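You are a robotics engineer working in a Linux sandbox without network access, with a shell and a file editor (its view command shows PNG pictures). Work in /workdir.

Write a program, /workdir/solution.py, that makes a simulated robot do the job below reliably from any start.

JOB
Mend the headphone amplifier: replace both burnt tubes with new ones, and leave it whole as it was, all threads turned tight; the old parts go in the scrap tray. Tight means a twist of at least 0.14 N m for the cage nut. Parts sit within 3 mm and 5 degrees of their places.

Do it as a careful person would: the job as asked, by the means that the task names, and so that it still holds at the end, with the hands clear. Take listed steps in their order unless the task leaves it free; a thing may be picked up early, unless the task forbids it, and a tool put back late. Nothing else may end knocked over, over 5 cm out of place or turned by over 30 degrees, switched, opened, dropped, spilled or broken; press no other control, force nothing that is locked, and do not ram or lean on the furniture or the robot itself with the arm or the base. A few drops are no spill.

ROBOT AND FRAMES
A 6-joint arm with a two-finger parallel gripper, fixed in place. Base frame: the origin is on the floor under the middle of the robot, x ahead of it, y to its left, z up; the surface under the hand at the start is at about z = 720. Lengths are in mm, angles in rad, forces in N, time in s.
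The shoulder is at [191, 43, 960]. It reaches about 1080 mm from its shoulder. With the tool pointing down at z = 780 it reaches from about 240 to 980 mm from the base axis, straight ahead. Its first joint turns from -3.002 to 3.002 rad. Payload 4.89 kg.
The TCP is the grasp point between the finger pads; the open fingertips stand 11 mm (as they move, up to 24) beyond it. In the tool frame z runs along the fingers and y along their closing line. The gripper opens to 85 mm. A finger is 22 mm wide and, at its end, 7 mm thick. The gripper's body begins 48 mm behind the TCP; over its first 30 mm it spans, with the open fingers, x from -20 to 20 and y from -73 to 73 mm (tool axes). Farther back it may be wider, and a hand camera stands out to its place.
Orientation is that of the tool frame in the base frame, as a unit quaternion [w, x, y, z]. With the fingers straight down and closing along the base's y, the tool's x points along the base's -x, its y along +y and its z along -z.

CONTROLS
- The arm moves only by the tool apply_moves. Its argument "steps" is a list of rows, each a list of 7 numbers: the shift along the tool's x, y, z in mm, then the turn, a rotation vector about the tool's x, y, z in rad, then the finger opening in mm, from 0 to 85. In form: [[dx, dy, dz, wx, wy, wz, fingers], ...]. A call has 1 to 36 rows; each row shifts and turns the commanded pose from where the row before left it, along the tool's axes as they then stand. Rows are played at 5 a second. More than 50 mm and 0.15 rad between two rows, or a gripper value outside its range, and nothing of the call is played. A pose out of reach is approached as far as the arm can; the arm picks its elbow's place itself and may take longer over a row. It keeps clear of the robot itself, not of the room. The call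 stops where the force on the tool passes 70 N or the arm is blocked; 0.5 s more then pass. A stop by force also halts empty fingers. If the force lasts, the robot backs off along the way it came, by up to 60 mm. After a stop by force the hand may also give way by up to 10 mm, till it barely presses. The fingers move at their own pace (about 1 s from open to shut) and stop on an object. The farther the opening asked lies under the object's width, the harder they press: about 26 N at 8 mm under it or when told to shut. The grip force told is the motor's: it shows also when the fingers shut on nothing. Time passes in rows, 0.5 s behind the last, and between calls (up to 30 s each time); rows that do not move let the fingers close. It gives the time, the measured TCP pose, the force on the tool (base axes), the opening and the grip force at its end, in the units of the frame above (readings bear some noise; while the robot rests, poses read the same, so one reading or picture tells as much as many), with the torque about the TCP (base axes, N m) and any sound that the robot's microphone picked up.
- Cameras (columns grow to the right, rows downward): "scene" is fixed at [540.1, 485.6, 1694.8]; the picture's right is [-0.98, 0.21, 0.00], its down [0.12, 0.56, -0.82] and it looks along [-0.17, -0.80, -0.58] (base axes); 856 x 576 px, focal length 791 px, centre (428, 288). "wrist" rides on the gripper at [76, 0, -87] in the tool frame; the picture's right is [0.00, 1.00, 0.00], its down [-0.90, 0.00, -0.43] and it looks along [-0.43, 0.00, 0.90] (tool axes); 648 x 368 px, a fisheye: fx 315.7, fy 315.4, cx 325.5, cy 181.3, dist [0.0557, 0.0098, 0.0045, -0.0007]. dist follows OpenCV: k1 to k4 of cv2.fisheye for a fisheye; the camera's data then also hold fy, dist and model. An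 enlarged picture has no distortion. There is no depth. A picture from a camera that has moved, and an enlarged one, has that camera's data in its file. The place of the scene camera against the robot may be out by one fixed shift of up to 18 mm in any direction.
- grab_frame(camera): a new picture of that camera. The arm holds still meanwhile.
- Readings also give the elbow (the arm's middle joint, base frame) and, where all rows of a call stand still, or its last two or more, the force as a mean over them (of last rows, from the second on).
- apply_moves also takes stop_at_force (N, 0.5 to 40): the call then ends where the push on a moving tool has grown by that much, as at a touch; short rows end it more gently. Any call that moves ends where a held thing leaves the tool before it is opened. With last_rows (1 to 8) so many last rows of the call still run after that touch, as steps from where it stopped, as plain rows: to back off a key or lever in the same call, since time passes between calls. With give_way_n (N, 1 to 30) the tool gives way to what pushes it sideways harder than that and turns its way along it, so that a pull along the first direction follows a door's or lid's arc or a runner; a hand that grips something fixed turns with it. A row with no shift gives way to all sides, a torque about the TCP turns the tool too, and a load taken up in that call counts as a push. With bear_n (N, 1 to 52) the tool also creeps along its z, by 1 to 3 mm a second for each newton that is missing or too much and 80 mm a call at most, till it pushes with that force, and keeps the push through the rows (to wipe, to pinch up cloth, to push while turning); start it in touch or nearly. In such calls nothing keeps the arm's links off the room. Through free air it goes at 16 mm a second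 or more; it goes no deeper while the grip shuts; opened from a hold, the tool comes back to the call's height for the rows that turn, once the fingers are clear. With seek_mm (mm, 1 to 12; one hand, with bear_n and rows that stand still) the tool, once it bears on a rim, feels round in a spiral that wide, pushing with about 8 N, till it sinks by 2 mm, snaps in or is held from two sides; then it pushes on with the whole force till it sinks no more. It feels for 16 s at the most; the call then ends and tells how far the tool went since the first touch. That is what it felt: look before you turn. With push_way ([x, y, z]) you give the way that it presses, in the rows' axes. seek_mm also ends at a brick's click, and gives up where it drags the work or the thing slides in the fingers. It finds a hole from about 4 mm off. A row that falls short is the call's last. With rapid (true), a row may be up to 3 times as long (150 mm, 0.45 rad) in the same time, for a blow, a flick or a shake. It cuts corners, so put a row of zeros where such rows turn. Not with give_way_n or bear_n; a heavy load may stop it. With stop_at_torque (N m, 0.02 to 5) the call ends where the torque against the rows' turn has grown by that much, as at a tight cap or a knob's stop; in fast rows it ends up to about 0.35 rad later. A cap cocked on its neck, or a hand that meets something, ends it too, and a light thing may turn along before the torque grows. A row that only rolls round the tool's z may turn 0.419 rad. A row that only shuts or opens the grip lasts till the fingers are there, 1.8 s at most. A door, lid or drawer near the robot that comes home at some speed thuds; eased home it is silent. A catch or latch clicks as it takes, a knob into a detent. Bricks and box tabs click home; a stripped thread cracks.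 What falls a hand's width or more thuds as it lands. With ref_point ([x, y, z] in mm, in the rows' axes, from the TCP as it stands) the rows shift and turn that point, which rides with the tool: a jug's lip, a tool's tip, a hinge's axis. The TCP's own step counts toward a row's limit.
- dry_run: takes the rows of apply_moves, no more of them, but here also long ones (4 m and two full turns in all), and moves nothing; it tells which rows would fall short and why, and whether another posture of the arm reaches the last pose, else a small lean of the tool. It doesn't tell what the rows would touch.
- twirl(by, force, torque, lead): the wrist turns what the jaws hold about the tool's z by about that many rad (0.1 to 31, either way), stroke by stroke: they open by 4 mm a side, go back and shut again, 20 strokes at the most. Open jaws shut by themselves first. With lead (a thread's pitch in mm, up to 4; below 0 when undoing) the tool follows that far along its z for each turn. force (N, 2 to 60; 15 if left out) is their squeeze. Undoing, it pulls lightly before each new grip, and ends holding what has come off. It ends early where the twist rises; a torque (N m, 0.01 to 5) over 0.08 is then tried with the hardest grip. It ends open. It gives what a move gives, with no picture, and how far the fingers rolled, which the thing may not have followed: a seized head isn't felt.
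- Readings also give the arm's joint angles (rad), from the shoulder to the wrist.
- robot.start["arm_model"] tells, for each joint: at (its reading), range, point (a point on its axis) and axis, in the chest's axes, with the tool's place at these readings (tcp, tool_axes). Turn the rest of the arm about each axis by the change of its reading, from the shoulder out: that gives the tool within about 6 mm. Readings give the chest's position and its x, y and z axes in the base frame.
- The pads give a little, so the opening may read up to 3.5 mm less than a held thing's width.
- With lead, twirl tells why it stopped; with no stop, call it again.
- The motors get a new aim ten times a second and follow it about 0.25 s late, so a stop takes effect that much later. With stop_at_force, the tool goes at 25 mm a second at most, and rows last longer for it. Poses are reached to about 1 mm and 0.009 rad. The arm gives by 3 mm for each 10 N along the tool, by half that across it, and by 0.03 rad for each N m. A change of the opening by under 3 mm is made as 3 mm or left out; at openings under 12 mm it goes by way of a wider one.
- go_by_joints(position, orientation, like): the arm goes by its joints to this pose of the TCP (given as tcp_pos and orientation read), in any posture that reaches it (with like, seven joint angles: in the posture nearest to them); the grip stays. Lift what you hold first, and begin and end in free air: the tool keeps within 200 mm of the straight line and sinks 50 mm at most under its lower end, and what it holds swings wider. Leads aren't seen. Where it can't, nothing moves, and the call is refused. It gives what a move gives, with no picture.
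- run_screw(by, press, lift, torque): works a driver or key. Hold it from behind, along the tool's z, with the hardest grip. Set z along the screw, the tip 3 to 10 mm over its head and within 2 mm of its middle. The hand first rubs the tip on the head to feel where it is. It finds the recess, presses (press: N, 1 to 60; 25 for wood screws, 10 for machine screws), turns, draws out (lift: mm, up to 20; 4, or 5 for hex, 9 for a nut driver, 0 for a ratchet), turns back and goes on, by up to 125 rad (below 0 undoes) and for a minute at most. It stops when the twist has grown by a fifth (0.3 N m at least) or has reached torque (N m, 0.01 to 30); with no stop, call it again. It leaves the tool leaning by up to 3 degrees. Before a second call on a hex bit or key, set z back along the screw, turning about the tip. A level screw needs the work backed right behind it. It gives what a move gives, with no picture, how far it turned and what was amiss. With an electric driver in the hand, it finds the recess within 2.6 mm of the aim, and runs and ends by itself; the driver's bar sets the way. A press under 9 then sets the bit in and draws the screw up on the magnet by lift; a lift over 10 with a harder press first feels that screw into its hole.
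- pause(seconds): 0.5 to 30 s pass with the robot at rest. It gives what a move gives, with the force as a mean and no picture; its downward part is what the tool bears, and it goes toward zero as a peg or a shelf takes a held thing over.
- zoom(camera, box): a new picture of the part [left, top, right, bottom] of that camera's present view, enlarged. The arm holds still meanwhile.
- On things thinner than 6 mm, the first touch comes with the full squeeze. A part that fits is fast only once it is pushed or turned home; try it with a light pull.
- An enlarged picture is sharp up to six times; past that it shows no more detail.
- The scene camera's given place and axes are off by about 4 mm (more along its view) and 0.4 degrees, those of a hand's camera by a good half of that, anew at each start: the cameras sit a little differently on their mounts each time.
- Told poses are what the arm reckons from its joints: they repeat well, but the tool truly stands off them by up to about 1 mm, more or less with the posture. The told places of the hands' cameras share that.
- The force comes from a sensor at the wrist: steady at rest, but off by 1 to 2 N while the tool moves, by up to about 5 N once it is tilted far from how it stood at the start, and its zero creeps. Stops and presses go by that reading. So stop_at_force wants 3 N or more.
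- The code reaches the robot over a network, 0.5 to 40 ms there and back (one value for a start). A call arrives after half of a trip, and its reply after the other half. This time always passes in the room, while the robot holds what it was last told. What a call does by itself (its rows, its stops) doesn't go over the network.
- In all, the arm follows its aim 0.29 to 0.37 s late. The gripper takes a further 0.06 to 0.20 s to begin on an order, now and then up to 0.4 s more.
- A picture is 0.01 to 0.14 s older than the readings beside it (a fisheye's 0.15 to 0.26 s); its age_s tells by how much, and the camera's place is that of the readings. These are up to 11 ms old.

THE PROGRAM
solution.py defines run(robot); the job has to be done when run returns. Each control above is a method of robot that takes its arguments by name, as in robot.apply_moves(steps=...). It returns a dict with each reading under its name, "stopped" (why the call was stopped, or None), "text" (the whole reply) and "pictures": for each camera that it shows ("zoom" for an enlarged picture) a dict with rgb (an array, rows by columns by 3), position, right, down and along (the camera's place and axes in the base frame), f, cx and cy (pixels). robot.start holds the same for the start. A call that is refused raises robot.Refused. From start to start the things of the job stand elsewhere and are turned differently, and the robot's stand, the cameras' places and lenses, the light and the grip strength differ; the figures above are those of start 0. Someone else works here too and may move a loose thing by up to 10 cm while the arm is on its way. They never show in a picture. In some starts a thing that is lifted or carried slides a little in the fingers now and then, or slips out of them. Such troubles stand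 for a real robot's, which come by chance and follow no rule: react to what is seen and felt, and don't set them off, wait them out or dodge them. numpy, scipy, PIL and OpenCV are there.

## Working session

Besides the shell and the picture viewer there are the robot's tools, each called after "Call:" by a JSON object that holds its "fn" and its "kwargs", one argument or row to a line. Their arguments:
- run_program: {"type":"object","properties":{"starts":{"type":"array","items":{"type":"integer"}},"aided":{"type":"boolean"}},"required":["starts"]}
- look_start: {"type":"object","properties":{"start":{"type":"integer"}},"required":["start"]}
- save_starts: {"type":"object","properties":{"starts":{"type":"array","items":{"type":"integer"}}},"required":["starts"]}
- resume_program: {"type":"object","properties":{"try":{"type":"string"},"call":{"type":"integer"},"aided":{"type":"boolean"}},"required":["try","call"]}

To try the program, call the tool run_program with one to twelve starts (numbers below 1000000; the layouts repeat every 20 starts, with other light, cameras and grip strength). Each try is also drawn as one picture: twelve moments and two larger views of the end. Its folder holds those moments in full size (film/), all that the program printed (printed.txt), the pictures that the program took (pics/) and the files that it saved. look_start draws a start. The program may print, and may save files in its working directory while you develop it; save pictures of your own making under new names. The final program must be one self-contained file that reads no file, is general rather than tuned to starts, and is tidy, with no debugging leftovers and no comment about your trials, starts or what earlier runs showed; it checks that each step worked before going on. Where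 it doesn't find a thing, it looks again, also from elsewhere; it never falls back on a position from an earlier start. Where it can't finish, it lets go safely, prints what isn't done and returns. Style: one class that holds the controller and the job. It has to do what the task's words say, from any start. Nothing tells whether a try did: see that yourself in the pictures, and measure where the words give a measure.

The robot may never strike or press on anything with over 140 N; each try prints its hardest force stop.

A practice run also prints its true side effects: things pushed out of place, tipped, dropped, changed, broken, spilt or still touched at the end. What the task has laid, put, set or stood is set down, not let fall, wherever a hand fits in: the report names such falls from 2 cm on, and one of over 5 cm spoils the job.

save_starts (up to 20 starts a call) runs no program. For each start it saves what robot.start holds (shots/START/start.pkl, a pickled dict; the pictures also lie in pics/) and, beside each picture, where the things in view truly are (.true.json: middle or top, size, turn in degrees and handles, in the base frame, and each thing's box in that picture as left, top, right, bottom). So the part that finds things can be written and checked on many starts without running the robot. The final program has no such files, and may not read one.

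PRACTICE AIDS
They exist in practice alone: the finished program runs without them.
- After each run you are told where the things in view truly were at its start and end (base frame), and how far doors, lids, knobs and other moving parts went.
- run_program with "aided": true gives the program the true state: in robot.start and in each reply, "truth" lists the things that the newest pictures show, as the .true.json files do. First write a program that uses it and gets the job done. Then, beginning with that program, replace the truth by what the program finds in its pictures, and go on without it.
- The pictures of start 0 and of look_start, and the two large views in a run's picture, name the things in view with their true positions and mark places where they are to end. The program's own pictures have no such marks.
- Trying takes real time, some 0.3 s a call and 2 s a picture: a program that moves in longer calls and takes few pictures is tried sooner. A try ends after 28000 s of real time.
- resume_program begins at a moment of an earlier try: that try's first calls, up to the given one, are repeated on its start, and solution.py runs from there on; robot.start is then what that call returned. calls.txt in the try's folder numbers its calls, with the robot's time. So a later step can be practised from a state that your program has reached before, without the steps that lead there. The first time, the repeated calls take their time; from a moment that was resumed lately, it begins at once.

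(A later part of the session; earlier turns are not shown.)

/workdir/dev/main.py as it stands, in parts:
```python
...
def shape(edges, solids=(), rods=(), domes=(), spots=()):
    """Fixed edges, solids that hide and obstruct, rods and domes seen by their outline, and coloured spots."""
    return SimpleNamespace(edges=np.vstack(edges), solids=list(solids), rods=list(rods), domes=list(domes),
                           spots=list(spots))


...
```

View /workdir/runs/021_start62/film.png

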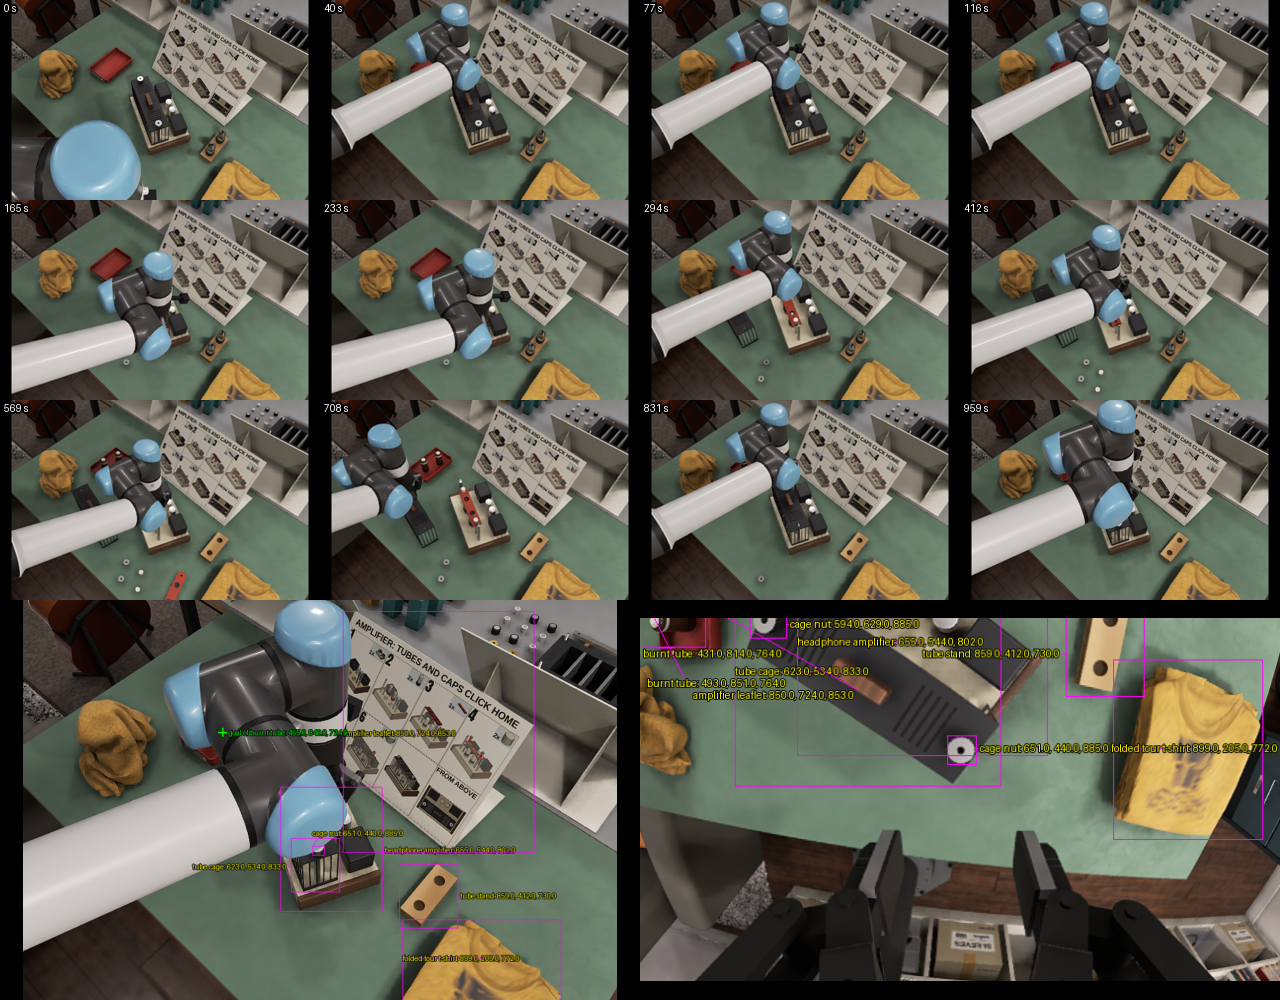

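```bash
cd /workdir; ls runs/021_start62 runs/021_start62/film; ls runs/021_start62/pics | wc -l; ls runs/021_start62/pics | tail -30; head -c 1500 runs/021_start62/calls.txt; echo; grep -h "slipped" runs/*/log.txt | grep MISHAP | sed 's/.*MISHAP//' | sort | uniq -c; grep -l "slipped" runs/*/log.txt | tr '\n' ' '
```

```text
runs/021_start62:
calls.txt
film
film.png
pics
printed.txt
solution.py

runs/021_start62/film:
00_0s.png
01_40s.png
02_77s.png
03_116s.png
04_165s.png
05_233s.png
06_294s.png
07_412s.png
08_569s.png
09_708s.png
10_831s.png
11_959s.png
194
428_zoom.json
428_zoom.png
434_wrist.json
434_wrist.png
435_zoom.json
435_zoom.png
439_zoom.json
439_zoom.png
444_zoom.json
444_zoom.png
446_wrist.json
446_wrist.png
448_zoom.json
448_zoom.png
455_wrist.json
455_wrist.png
457_zoom.json
457_zoom.png
502_zoom.json
502_zoom.png
504_wrist.json
504_wrist.png
506_zoom.json
506_zoom.png
513_wrist.json
513_wrist.png
515_zoom.json
515_zoom.png
559_zoom.json
559_zoom.png
1 1.7 s apply_moves
2 3.4 s apply_moves
3 3.4 s grab_frame
4 6.2 s apply_moves
5 6.3 s grab_frame
6 9.0 s apply_moves
7 9.0 s grab_frame
8 11.7 s apply_moves
9 11.8 s grab_frame
10 16.8 s apply_moves
11 16.8 s zoom
12 21.3 s apply_moves
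13 21.3 s zoom
14 28.0 s apply_moves
15 28.1 s zoom
16 30.7 s apply_moves
17 30.8 s grab_frame
18 32.8 s apply_moves
19 32.8 s zoom
20 34.6 s apply_moves
21 35.5 s apply_moves
22 36.3 s apply_moves
23 38.2 s apply_moves
24 39.7 s apply_moves
25 41.0 s apply_moves
26 42.3 s apply_moves
27 43.5 s apply_moves
28 44.8 s apply_moves
29 46.1 s apply_moves
30 47.2 s apply_moves
31 48.4 s apply_moves
32 49.7 s apply_moves
33 53.0 s apply_moves
34 54.5 s apply_moves
35 55.8 s apply_moves
36 59.4 s apply_moves
37 60.7 s apply_moves
38 64.2 s apply_moves
39 65.5 s apply_moves
40 66.8 s apply_moves
41 70.4 s apply_moves
42 71.7 s apply_moves
43 75.4 s apply_moves
44 76.8 s apply_moves
45 77.9 s apply_moves
46 81.5 s apply_moves
47 82.8 s apply_moves
48 86.4 s apply_moves
49 87.8 s apply_moves
50 89.1 s apply_moves
51 92.7 s apply_moves
52 93.6 s apply_moves
53 94.9 s apply_moves
54 98.4 s apply_moves
55 99.8 s apply_moves
56 100.9 s apply_moves
57 104.5 s apply_moves
58 105.8 s apply_moves
59 109.3 s apply_moves
60 110.8 s apply_moves
61 112.1 s apply_moves
62 115.8 s apply_moves
63 117.0 s apply_moves
64 120.6 s apply_moves
65 122.5 s apply_moves
66 124.1 s apply_moves
67 128.3 s apply_moves
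68 128.3 s grab_frame
69 130.9 s apply_moves
70 134.4 s apply_m
      4  the burnt tube slipped out of the fingers
     23  the cage nut slipped out of the fingers
     19  the cage slipped out of the fingers
     19  the cap slipped out of the fingers
      1  the new tube slipped out of the fingers
     25  the retainer slipped out of the fingers
runs/009_start10/log.txt runs/010_start15/log.txt runs/010_start23/log.txt runs/010_start25/log.txt runs/010_start27/log.txt runs/011_start0/log.txt runs/011_start1/log.txt runs/011_start12/log.txt runs/011_start14/log.txt runs/011_start2/log.txt runs/011_start3/log.txt runs/011_start4/log.txt runs/011_start5/log.txt runs/011_start6/log.txt runs/011_start7/log.txt runs/011_start8/log.txt runs/011_start9/log.txt runs/014_start5/log.txt runs/015_start0/log.txt runs/015_start5/log.txt runs/016_start12/log.txt runs/017_start43/log.txt runs/018_start14/log.txt runs/019_start0/log.txt runs/019_start12/log.txt runs/019_start13/log.txt runs/019_start14/log.txt runs/019_start15/log.txt runs/019_start19/log.txt runs/020_start1/log.txt runs/020_start13/log.txt runs/020_start14/log.txt runs/020_start16/log.txt runs/020_start18/log.txt runs/020_start3/log.txt 
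```

```bash
cd /workdir && grep -H "tube slipped" runs/*/log.txt | cut -c1-140; for r in 009_start10 010_start15 010_start23 010_start25 010_start27 017_start43; do grep -H "MISHAP.*slipped" runs/$r/log.txt; done; for r in 009_start10 010_start15 011_start0; do echo $r; grep -n "^# ===" -A25 runs/$r/solution.py | tail -n +28 | head -30; done; tail -30 runs/011_start0/solution.py
```

```text
runs/019_start0/log.txt: 328  651.9  MISHAP the burnt tube slipped out of the fingers
runs/019_start12/log.txt: 427  916.6  MISHAP the burnt tube slipped out of the fingers
runs/019_start15/log.txt: 405  814.9  MISHAP the new tube slipped out of the fingers
runs/019_start19/log.txt: 340  682.8  MISHAP the burnt tube slipped out of the fingers
runs/019_start19/log.txt: 395  808.5  MISHAP the burnt tube slipped out of the fingers
runs/009_start10/log.txt: 101  239.8  MISHAP the cage slipped out of the fingers
runs/010_start15/log.txt: 313  573.1  MISHAP the cage slipped out of the fingers
runs/010_start23/log.txt: 252  474.9  MISHAP the retainer slipped out of the fingers
runs/010_start25/log.txt: 255  500.6  MISHAP the retainer slipped out of the fingers
runs/010_start27/log.txt: 133  251.5  MISHAP the cage slipped out of the fingers
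runs/017_start43/log.txt: 291  550.4  MISHAP the retainer slipped out of the fingers
009_start10
010_start15
011_start0
Mender.best_hold=_bh2
_solve=solve_mount
def solve_mount(*a):
    r=_solve(*a); _log('misfit %.2f'%r[2],_p(r[1])); return r
def run(robot):
    t0=_time.time()
    try: Mender(_Spy(robot)).mend()
    except Exception: _log(_tb.format_exc()); print(_tb.format_exc()[-400:])
    _log('END real',_time.time()-t0)

_D=SimpleNamespace(at=None,done=set(),rng=None,spin=0,P={('cage',1):.5,('retainer',1):1,('retainer',0):1,('cage',0):1})
_tu=Mender.take_up
def _tu2(self,part,place,lift):
    if _D.rng is None: _D.rng=np.random.default_rng(int(_time.time()*1000)%100000+int(abs(place[0,3])*10))
    on=int(part.holder is self.amplifier); key=(part.name,on); late=self.new[1].holder is self.amplifier
    if key in _D.P and key not in _D.done and (on or late) and not part.lost:
        _D.done.add(key)
        if _D.rng.random()<_D.P[key]: _D.at=_S.t+(_D.rng.uniform(1.9,3.0) if key==('retainer',1) else _D.rng.uniform(1.5,2.5)); _D.spin=key!=('cage',1); _D.gap=self.gap
    return _tu(self,part,place,lift)
Mender.take_up=_tu2
_ga=_Spy.__getattr__
def _am(s,**k):
    f=_ga(s,'apply_moves'); rows=k['steps']
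    if _D.at is not None and (_D.at-_S.t)/.2<len(rows)-1:
        n=max(0,int((_D.at-_S.t)/.2)); rows=[list(r) for r in rows[:n+3]]; _D.at=None
        w=_D.rng.uniform(-1,1,6)*[5,5,0,.04,.04,.05]*_D.spin*('stop_at_force' not in k)
        for r in rows[n:]: r[6]=_D.gap+20; r[:6]=np.r_[np.add(r[:3],w[:3]),np.clip(np.add(r[3:6],w[3:]),-.08,.08)].tolist()
        _log('DROPPING'); f(**{**k,'steps':rows}); r=dict(f(steps=[[0,0,-25,0,0,0,_D.gap+20],[0]*7])); r['stopped']='dropped'; r['finger_gap']=0.; return r
    return f(**k)
_Spy.apply_moves=_am
```

```bash
cd /workdir && for s in 52 53 54 55 56 57 58 99 60 61 62 63; do echo -n "$s: "; ls runs/021_start$s/pics/*.png | sed 's/.*\///; s/.png//; s/_wrist/w/; s/_zoom/z/' | tail -22 | tr '\n' ' '; echo; done; cat runs/021_start62/pics/559_zoom.json
```

```text
52: 389z 391w 393z 399w 401z 408z 410w 412z 418w 419z 423z 429z 431w 433z 440w 442z 488z 490w 492z 502w 504z 551z 
53: 360z 362w 364z 370w 373z 382z 384w 386z 392w 393z 400z 407z 409w 411z 419w 421z 468z 470w 472z 480w 482z 527z 
54: 339z 342w 344z 350w 352z 358z 360w 363z 369w 370z 374z 379z 381w 384z 392w 394z 440z 443w 445z 452w 454z 498z 
55: 348z 350w 352z 360w 363z 369z 371w 373z 379w 380z 385z 390z 392w 394z 402w 404z 450z 452w 454z 460w 462z 506z 
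56: 352z 354w 357z 364w 366z 372z 374w 376z 383w 384z 390z 397z 399w 401z 409w 411z 455z 457w 459z 466w 468z 514z 
57: 388z 390w 392z 399w 401z 407z 409w 411z 419w 420z 427z 432z 434w 436z 444w 446z 490z 492w 494z 502w 504z 545z 
58: 341z 343w 345z 352w 354z 363z 365w 367z 375w 376z 381z 388z 390w 392z 400w 403z 446z 448w 450z 456w 458z 503z 
99: 352z 354w 356z 362w 364z 371z 373w 375z 383w 384z 390z 396z 398w 400z 407w 409z 456z 458w 460z 467w 469z 511z 
60: 536z 538w 540z 546w 548z 555z 557w 559z 565w 566z 571z 576z 578w 580z 589w 591z 633z 635w 637z 644w 646z 690z 
61: 344z 347w 349z 355w 357z 363z 365w 367z 374w 375z 379z 384z 386w 388z 398w 400z 443z 445w 447z 455w 457z 503z 
62: 405z 407w 409z 415w 417z 423z 425w 428z 434w 435z 439z 444z 446w 448z 455w 457z 502z 504w 506z 513w 515z 559z 
63: 343z 346w 348z 355w 357z 366z 368w 370z 376w 377z 383z 389z 391w 393z 401w 403z 463z 465w 467z 476w 478z 528z 
{"position": [696.6, 500.3, 1036.5], "right": [0.8002, -0.5997, 0.003], "down": [-0.5424, -0.7215, 0.4304], "along": [-0.256, -0.346, -0.9026], "f": 882.2, "cx": 310.6, "cy": 307.3, "age_s": 0.212}
```

```bash
cd /workdir && for s in 52 53 57 60 62; do echo -n "$s: "; ls runs/021_start$s/pics/*.png | sed 's/.*\///; s/.png//; s/_wrist/w/; s/_zoom/z/' | tr '\n' ' '; echo; done; echo -n "61: "; ls runs/021_start61/pics/*.png | sed 's/.*\///; s/.png//; s/_wrist/w/; s/_zoom/z/' | tr '\n' ' '
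cat > /tmp/sheet.py <<'EOF'
import sys,cv2,glob,numpy as np
# sheet.py out cols size run:n1,n2 ...
out,cols,size=sys.argv[1],int(sys.argv[2]),int(sys.argv[3]); tiles=[]
for a in sys.argv[4:]:
    run,ns=a.split(':')
    files=sorted(glob.glob(f'/workdir/runs/{run}/pics/*.png'))
    num=lambda f:int(f.split('/')[-1].split('_')[0])
    sel=[]
    for n in ns.split(','):
        if n.startswith('-'): sel.append(files[int(n)])
        elif '-' in n: lo,hi=map(int,n.split('-')); sel+=[f for f in files if lo<=num(f)<=hi]
        else: sel+=[f for f in files if num(f)==int(n)]
    for f in sel:
        im=cv2.imread(f); h,w=im.shape[:2]; k=size/max(h,w); im=cv2.resize(im,None,fx=k,fy=k,interpolation=cv2.INTER_AREA)
        t=np.zeros((size,size,3),np.uint8); t[:im.shape[0],:im.shape[1]]=im[:size,:size]
        cv2.putText(t,f'{run.split("start")[1]}:{num(f)}',(3,14),0,.5,(0,255,255),1); tiles.append(t)
while len(tiles)%cols: tiles.append(np.zeros_like(tiles[0]))
cv2.imwrite(out,np.vstack([np.hstack(tiles[i:i+cols]) for i in range(0,len(tiles),cols)]))
EOF
```

```text
52: 000_scene 000w 003w 006w 008w 011w 013z 016z 019z 021w 023z 084w 091z 094w 096z 152w 158z 161w 163z 170w 177z 179w 181z 188w 194z 197w 199z 205w 212z 214w 216z 223w 229z 232w 234z 240w 248w 250z 259w 267w 269z 275w 278z 284z 286w 288z 297w 299z 305z 307w 309z 321z 323z 325z 327z 336w 344z 346z 348z 350z 352w 354z 361w 363z 368z 370w 372z 379w 381z 389z 391w 393z 399w 401z 408z 410w 412z 418w 419z 423z 429z 431w 433z 440w 442z 488z 490w 492z 502w 504z 551z 
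53: 000_scene 000w 003w 006w 008w 011w 013z 016z 019z 021w 023z 083w 091z 093w 096z 147w 154z 156w 158z 166w 173z 175w 178z 186w 193z 195w 197z 204w 211z 213w 215z 224w 230z 232w 234z 241w 249w 251z 258w 265w 267z 276w 278z 285z 287w 289z 295w 298z 304z 306w 308z 313z 315z 317z 319z 321w 323z 332w 334z 339z 341w 343z 350w 352z 360z 362w 364z 370w 373z 382z 384w 386z 392w 393z 400z 407z 409w 411z 419w 421z 468z 470w 472z 480w 482z 527z 
57: 000_scene 000w 004w 006w 009w 011w 014z 016z 019z 021w 023z 080w 087z 090w 092z 143w 150z 152w 154z 162w 168z 171w 173z 179w 186z 188w 190z 197w 204z 206w 208z 215w 221z 223w 226z 234w 242w 244z 253w 261w 263z 271w 273z 282z 284w 286z 295w 297z 306z 309w 311z 320z 322z 324z 327z 329w 331z 338w 340z 345z 347w 349z 356w 358z 365z 367w 369z 373w 375w 378w 380w 382z 384z 386z 388z 390w 392z 399w 401z 407z 409w 411z 419w 420z 427z 432z 434w 436z 444w 446z 490z 492w 494z 502w 504z 545z 
60: 000_scene 000w 004w 006w 009w 011w 014z 016z 019z 021w 023z 082w 089z 092w 094z 149w 155z 158w 160z 167w 174z 176w 178z 185w 191z 193w 196z 202w 208w 210w 212w 214w 216z 219z 221z 223z 234w 242w 244w 246w 248w 250z 252z 255z 257z 267w 275w 277w 279w 281w 283z 286z 288z 290z 300w 308w 310w 312w 314w 316z 318z 320z 322z 332w 340w 342w 344w 346w 348z 350z 352z 355z 365w 373w 375w 377w 379w 381z 383z 385z 388z 390w 392z 400w 406z 408w 410z 417w 423z 425w 427z 436w 443w 445z 451w 459w 461z 467w 469z 475z 477w 479z 488w 490z 498z 500w 502z 510w 512z 518z 520w 522z 528w 530z 536z 538w 540z 546w 548z 555z 557w 559z 565w 566z 571z 576z 578w 580z 589w 591z 633z 635w 637z 644w 646z 690z 
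62: 000_scene 000w 003w 006w 008w 011w 014z 016z 019z 021w 023z 087w 095z 097w 099z 154w 161z 163w 165z 172w 179z 181w 183z 192w 199z 201w 203z 212w 219w 221w 223w 225w 227z 229z 232z 234z 236w 238z 245w 251z 253w 256z 262w 269z 271w 273z 279w 287w 289z 296w 304w 306z 314w 316z 323z 325w 327z 333w 335z 344z 346w 348z 357z 360z 362z 364z 366w 368z 376w 379z 384z 386w 388z 396w 398z 405z 407w 409z 415w 417z 423z 425w 428z 434w 435z 439z 444z 446w 448z 455w 457z 502z 504w 506z 513w 515z 559z 
61: 000_scene 000w 003w 006w 008w 011w 013z 016z 019z 021w 023z 080w 087z 090w 092z 143w 150z 152w 155z 164w 171z 173w 175z 184w 190z 193w 195z 201w 208z 210w 212z 219w 226z 228w 230z 237w 244w 247z 255w 263w 265z 274w 276z 283z 285w 287z 296w 298z 305z 308w 310z 318w 320z 325z 328w 330z 336w 338z 344z 347w 349z 355w 357z 363z 365w 367z 374w 375z 379z 384z 386w 388z 398w 400z 443z 445w 447z 455w 457z 503z 
```

```bash
cd /workdir && python3 /tmp/sheet.py /tmp/a.png 6 270 021_start60:193-257,275-290,308-322,340-355,373-392 && python3 /tmp/sheet.py /tmp/b.png 6 270 021_start62:201-251 021_start57:365-392
```

```text
(no output)
```

View /tmp/a.png

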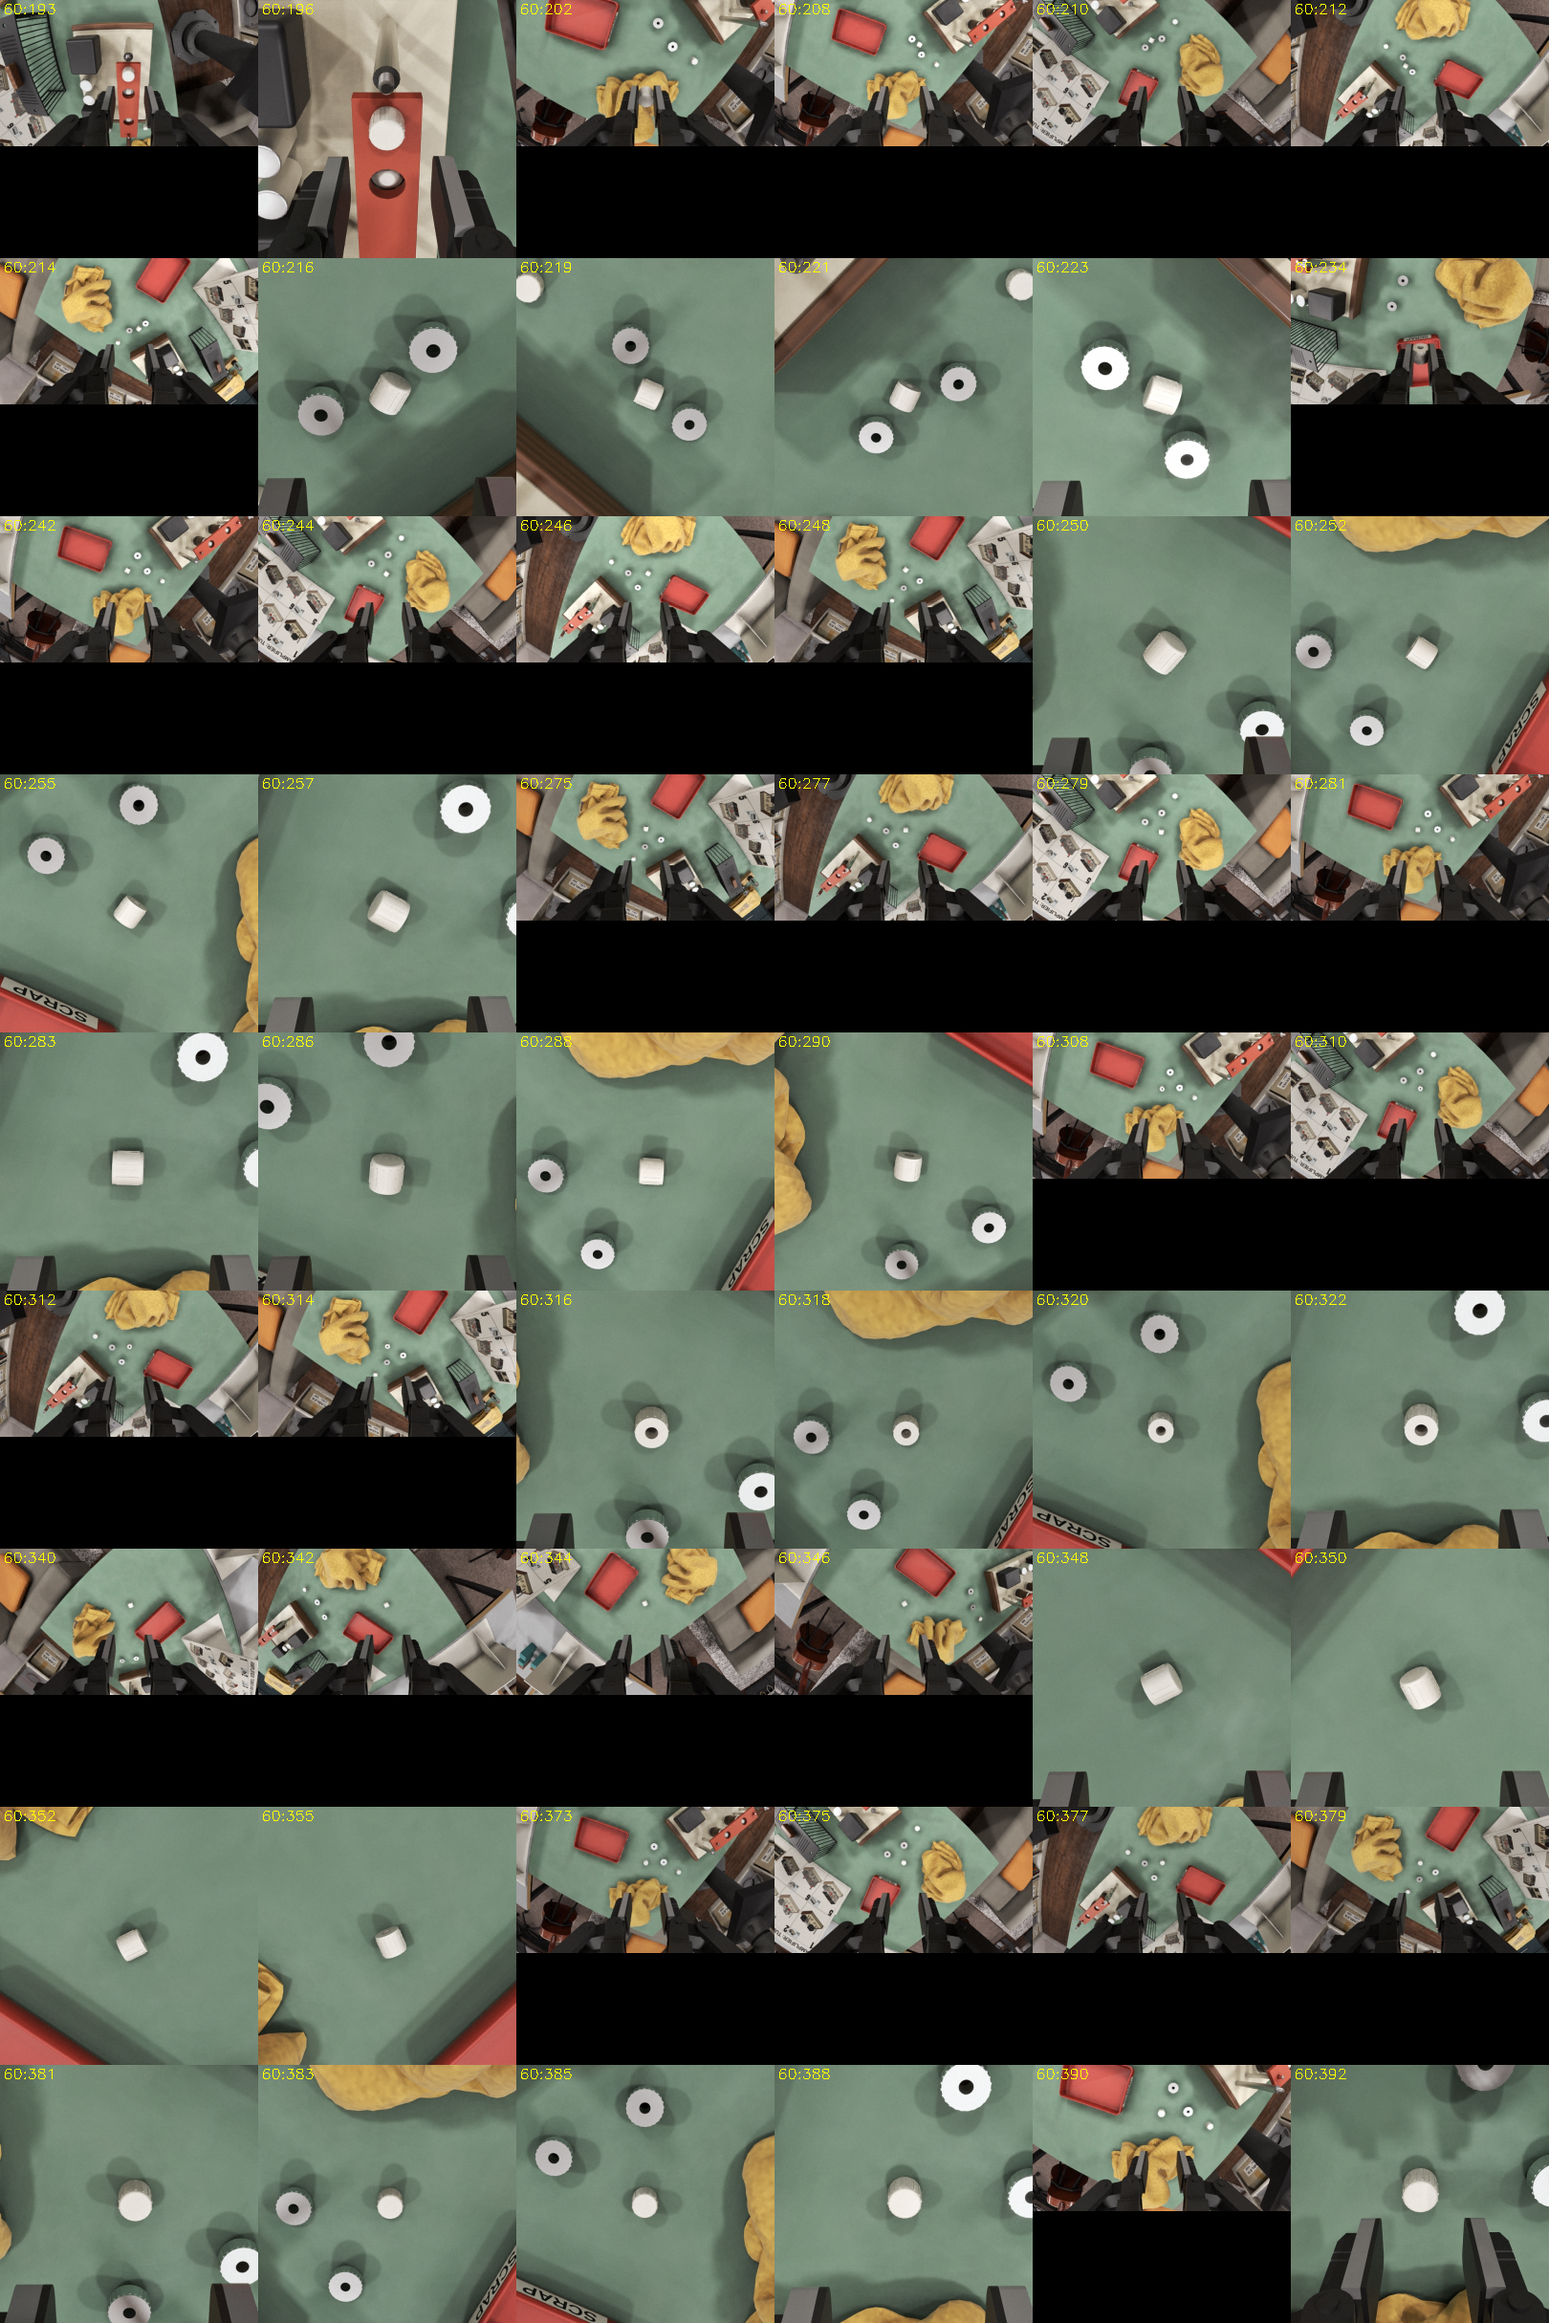

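View /tmp/b.png

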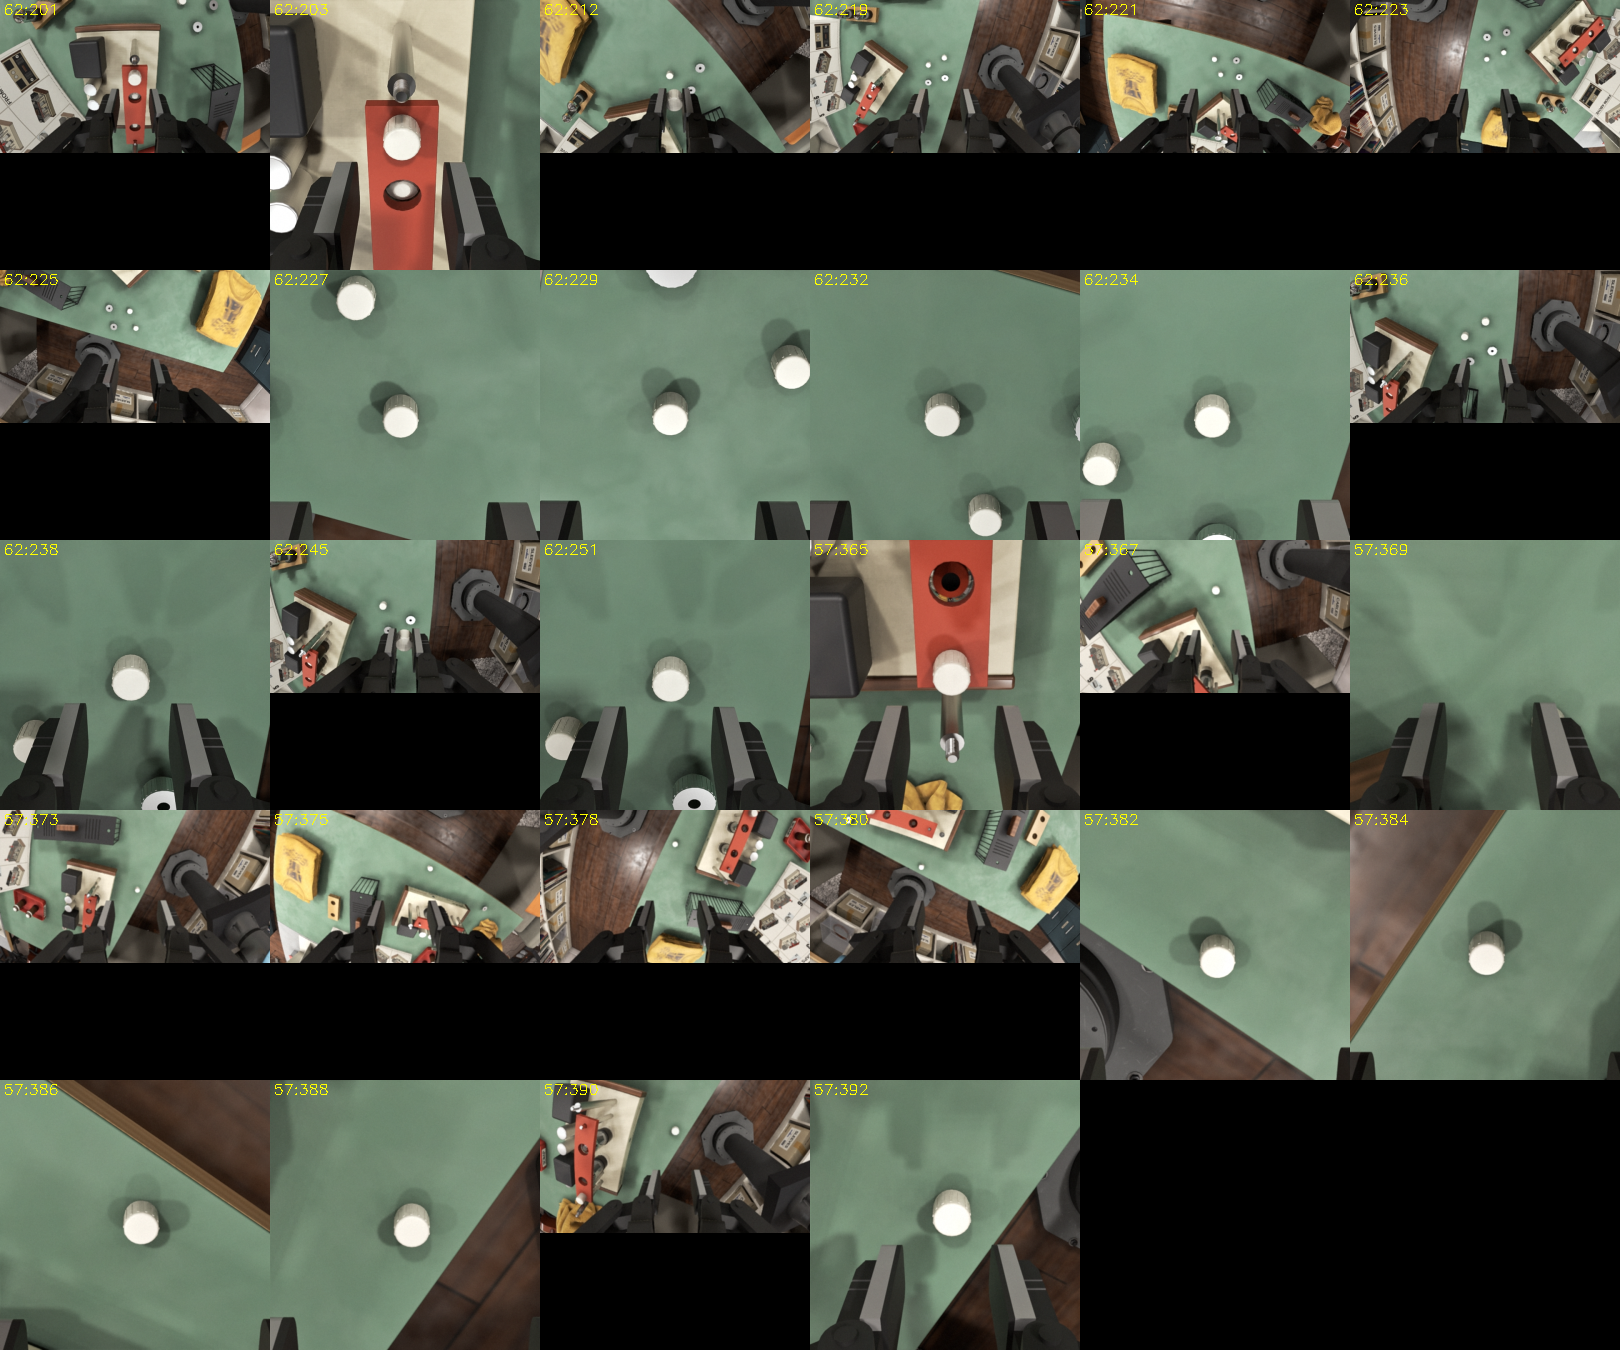

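```bash
cd /workdir && for x in "009_start10 101" "010_start15 313" "010_start27 133"; do set -- $x; echo "== $1"; awk -v n=$2 '$1>=n-5 && $1<=n' runs/$1/log.txt | grep -v " T " | grep -v fit | cut -c1-170 | tail -9; done; for s in 0 12 15 19; do echo "== 019_$s"; cat runs/019_start$s/printed.txt | cut -c1-200; grep -n -A22 "tube slipped" runs/019_start$s/log.txt | grep -E "MISHAP|T (burnt|new)|heard|thud" | cut -c1-170 | head -8; grep -B6 "tube slipped" runs/019_start$s/log.txt | grep -E "DROP|\. " | cut -c1-200 | tail -3; done
```

```text
== 009_start10
  98  233.2    . 1  [484.9, 571.8, 930.6] F [0.3, 0.4, 0.4] Tz 0.02 g 36.8 j7 -1.688  
  98  233.2   < miss [ 0.03 -0.3   0.34]
  99  235.2   . 7 {'stop_at_force': 6} [484.9, 571.7, 904.0] F [0.2, -0.2, 0.4] Tz 0.02 g 36.5 j7 -1.688  
  99  235.2  > shut_on cage (0.0 0.0 136.0 y180.0 t0.0)
 100  236.7   . 1  [484.9, 571.9, 903.3] F [0.4, 0.7, 0.3] Tz 0.03 g 14.1 j7 -1.688  
 101  239.8  . 33 {'stop_at_force': 30} [484.8, 571.7, 955.8] F [-0.1, 0.0, -0.5] Tz 0.01 g 0.0 j7 -1.688 in row 14: the held thing left the tool; the commanded pose is n
 101  239.8  STOP time_s: 239.8 / tcp_pos: [484.8, 571.7, 955.8] / orientation: [0.001, 0.937, -0.348, -0.001] / force: [-0.1, 0.0, -0.5] / torque: [-0.01, 0.0, 0.01] / f
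 101  239.8  MISHAP the cage slipped out of the fingers
 101  239.8 > draw_back
== 010_start15
 309  566.9   < miss [-0.47  0.71  0.24]
 310  568.9   . 7 {'stop_at_force': 6} [148.9, 641.3, 856.1] F [-0.1, 0.4, -0.3] Tz 0.03 g 35.6 j7 -2.182  
 311  570.3  . 1  [148.8, 641.4, 856.1] F [-0.3, 0.6, 0.3] Tz 0.05 g 14.0 j7 -2.182  
 312  571.7  . 4 {'stop_at_force': 30} [149.1, 641.4, 870.8] F [0.1, -0.1, -3.7] Tz 0.03 g 14.0 j7 -2.183  
 312  571.7 > mount_part
 313  573.1  . 18  [149.3, 641.8, 999.0] F [0.1, -0.1, -0.8] Tz 0.02 g 0.0 j7 -2.183 in row 5: the held thing left the tool; the commanded pose is now t 
 313  573.1  STOP stopped in row 5: the held thing left the tool; the commanded pose is now the measured one | 873] / chest position: [0.0, 0.2, 960.0] / chest axes: [[1.
 313  573.1  MISHAP the cage slipped out of the fingers
 313  573.1 > draw_back
== 010_start27
 129  244.2   > settle (543.5 221.6 930.3 y89.4 t0.0)
 130  245.9    . 5  [544.0, 221.6, 930.2] F [0.3, 0.6, 1.1] Tz 0.0 g 36.4 j7 -1.384  
 130  245.9   < miss [ 0.5  -0.04 -0.06]
 131  247.9   . 7 {'stop_at_force': 6} [544.1, 221.4, 902.6] F [-1.0, 1.1, 0.7] Tz -0.01 g 36.4 j7 -1.384  
 132  249.3  . 1  [544.0, 221.3, 902.7] F [-1.1, 1.0, 0.7] Tz -0.02 g 13.9 j7 -1.389  
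 133  251.5  . 33 {'stop_at_force': 30} [544.0, 221.4, 936.2] F [-0.8, 0.1, 0.3] Tz -0.04 g 0.0 j7 -1.388 in row 9: the held thing left the tool; the commanded pose is no
 133  251.5  STOP stopped in row 9: the held thing left the tool; the commanded pose is now the measured one | 71] / chest position: [-0.0, 0.1, 960.2] / chest axes: [[1.
 133  251.5  MISHAP the cage slipped out of the fingers
 133  251.5 > draw_back
== 019_0
Stopped: enough. Not done: refit the retainer, refit a cap, refit a cap, refit the cage, tighten a cage nut, tighten a cage nut.
513: 328  651.9  MISHAP the burnt tube slipped out of the fingers
517- 328  651.9    T new tube [167.0, -887.0, 770.0] -133.0 0 [730.0, 810.0]
518- 328  651.9    T new tube [214.0, -932.0, 770.0] -133.0 0 [730.0, 810.0]
523- 328  651.9    T burnt tube [616.0, -517.0, 764.0] -126.0 0 [724.0, 804.0]
524- 328  651.9    T burnt tube [234.0, -519.0, 807.0] -152.0 0 [767.0, 847.0]
 327  647.2  . 8 {'stop_at_force': 30} [290.9, -489.4, 859.5] F [0.2, -0.3, -1.0] Tz -0.02 g 28.9 j7 1.278  pop
 327  647.2  DROPPING
 328  651.9  . 18  [616.9, -517.0, 965.1] F [-0.1, 0.1, 0.0] Tz 0.0 g 43.7 j7 1.274  thud
== 019_12
Stopped: enough. Not done: refit the retainer, refit a cap, refit a cap, refit the cage, tighten a cage nut, tighten a cage nut.
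634: 427  916.6  MISHAP the burnt tube slipped out of the fingers
638- 427  916.6    T new tube [645.0, 422.0, 770.0] -40.0 0 [730.0, 810.0]
639- 427  916.6    T new tube [688.0, 472.0, 770.0] -40.0 0 [730.0, 810.0]
642- 427  916.6    T burnt tube [338.0, 876.0, 739.0] -36.0 92 [720.0, 759.0]
 426  910.7  . 8 {'stop_at_force': 30} [453.0, 334.1, 859.5] F [0.5, 0.9, -0.7] Tz 0.01 g 28.7 j7 -1.881  pop
 426  910.7  DROPPING
 427  916.6  . 24  [312.2, 835.8, 965.1] F [-0.1, 0.5, 0.4] Tz 0.01 g 43.2 j7 0.077  thud
== 019_15
Stopped: enough. Not done: refit the retainer, refit a cap, refit a cap, refit the cage, tighten a cage nut, tighten a cage nut.
616: 405  814.9  MISHAP the new tube slipped out of the fingers
620- 405  814.9    T new tube [477.0, 562.0, 781.0] 50.0 92 [761.0, 801.0]
621- 405  814.9    T new tube [707.0, 466.0, 770.0] -54.0 0 [730.0, 810.0]
626- 405  814.9    T burnt tube [272.0, 846.0, 764.0] 10.0 0 [724.0, 804.0]
627- 405  814.9    T burnt tube [333.0, 884.0, 764.0] 64.0 0 [724.0, 804.0]
 404  810.8  . 8 {'stop_at_force': 30} [654.9, 427.6, 823.2] F [0.5, -0.3, -1.2] Tz -0.02 g 28.8 j7 -0.19  
 404  810.8  DROPPING
 405  814.9  . 17  [410.4, 537.7, 966.1] F [0.5, -0.5, -0.7] Tz 0.01 g 43.7 j7 1.173  thud
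== 019_19
Stopped: enough. Not done: refit the retainer, refit a cap, refit a cap, refit the cage, tighten a cage nut, tighten a cage nut.
523: 340  682.8  MISHAP the burnt tube slipped out of the fingers
527- 340  682.8    T new tube [740.0, -256.0, 770.0] -92.0 0 [730.0, 810.0]
528- 340  682.8    T new tube [806.0, -258.0, 770.0] -92.0 0 [730.0, 810.0]
533- 340  682.8    T burnt tube [801.0, 295.0, 764.0] -56.0 0 [724.0, 804.0]
534- 340  682.8    T burnt tube [655.0, 9.0, 807.0] -74.0 0 [767.0, 847.0]
622: 395  808.5  MISHAP the burnt tube slipped out of the fingers
626- 395  808.5    T new tube [740.0, -256.0, 770.0] -92.0 0 [730.0, 810.0]
627- 395  808.5    T new tube [806.0, -258.0, 770.0] -92.0 0 [730.0, 810.0]
 394  803.8  . 8 {'stop_at_force': 30} [654.5, 8.0, 860.1] F [0.8, -0.2, -0.1] Tz 0.02 g 28.8 j7 -2.054  
 394  803.8  DROPPING
 395  808.5  . 17  [803.0, 291.8, 964.8] F [0.5, -0.6, 0.7] Tz 0.02 g 43.3 j7 -2.482  thud
```

```bash
cd /workdir && cat dev/drops2.py; grep -h "  hold" runs/017_*/log.txt runs/014_*/log.txt runs/020_*/log.txt | awk '{print $6}' | sort -n | awk '{a[int($1)]++} END{for(k in a) print k, a[k]}' | sort -n | tr '\n' ';'
```

```text
_D=SimpleNamespace(at=None,done=set(),rng=None,P={'cage nut':1,'cap':1})
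_tu=Mender.take_up
def _tu2(self,part,place,lift):
    if _D.rng is None: _D.rng=np.random.default_rng(int(_time.time()*1000)%100000+int(abs(place[0,3])*10))
    if part.name in _D.P and id(part) not in _D.done:
        _D.done.add(id(part))
        if _D.rng.random()<_D.P[part.name]: _D.at=1; _D.gap=self.gap
    return _tu(self,part,place,lift)
Mender.take_up=_tu2
_cr=Mender.cross
def _cr2(self,*a,**k):
    _D.armed=_D.at is not None
    try: return _cr(self,*a,**k)
    finally: _D.armed=False
Mender.cross=_cr2; _D.armed=False
_ga=_Spy.__getattr__
def _am(s,**k):
    f=_ga(s,'apply_moves'); rows=k['steps']
    if _D.armed and _D.at:
        n=max(0,len(rows)-int(_D.rng.choice([2,3,4,5]))); rows=[list(r) for r in rows[:n+3]]; _D.at=None
        for r in rows[n:]: r[6]=_D.gap+14
        _log('DROPPING'); r=dict(f(**{**k,'steps':rows})); r['stopped']='dropped'; r['finger_gap']=0.; return r
    return f(**k)
_Spy.apply_moves=_am
24 1;25 15;26 29;27 37;28 3;61 3;63 9;64 21;69 2;135 9;136 17;137 2;138 2;140 2;142 2;
```

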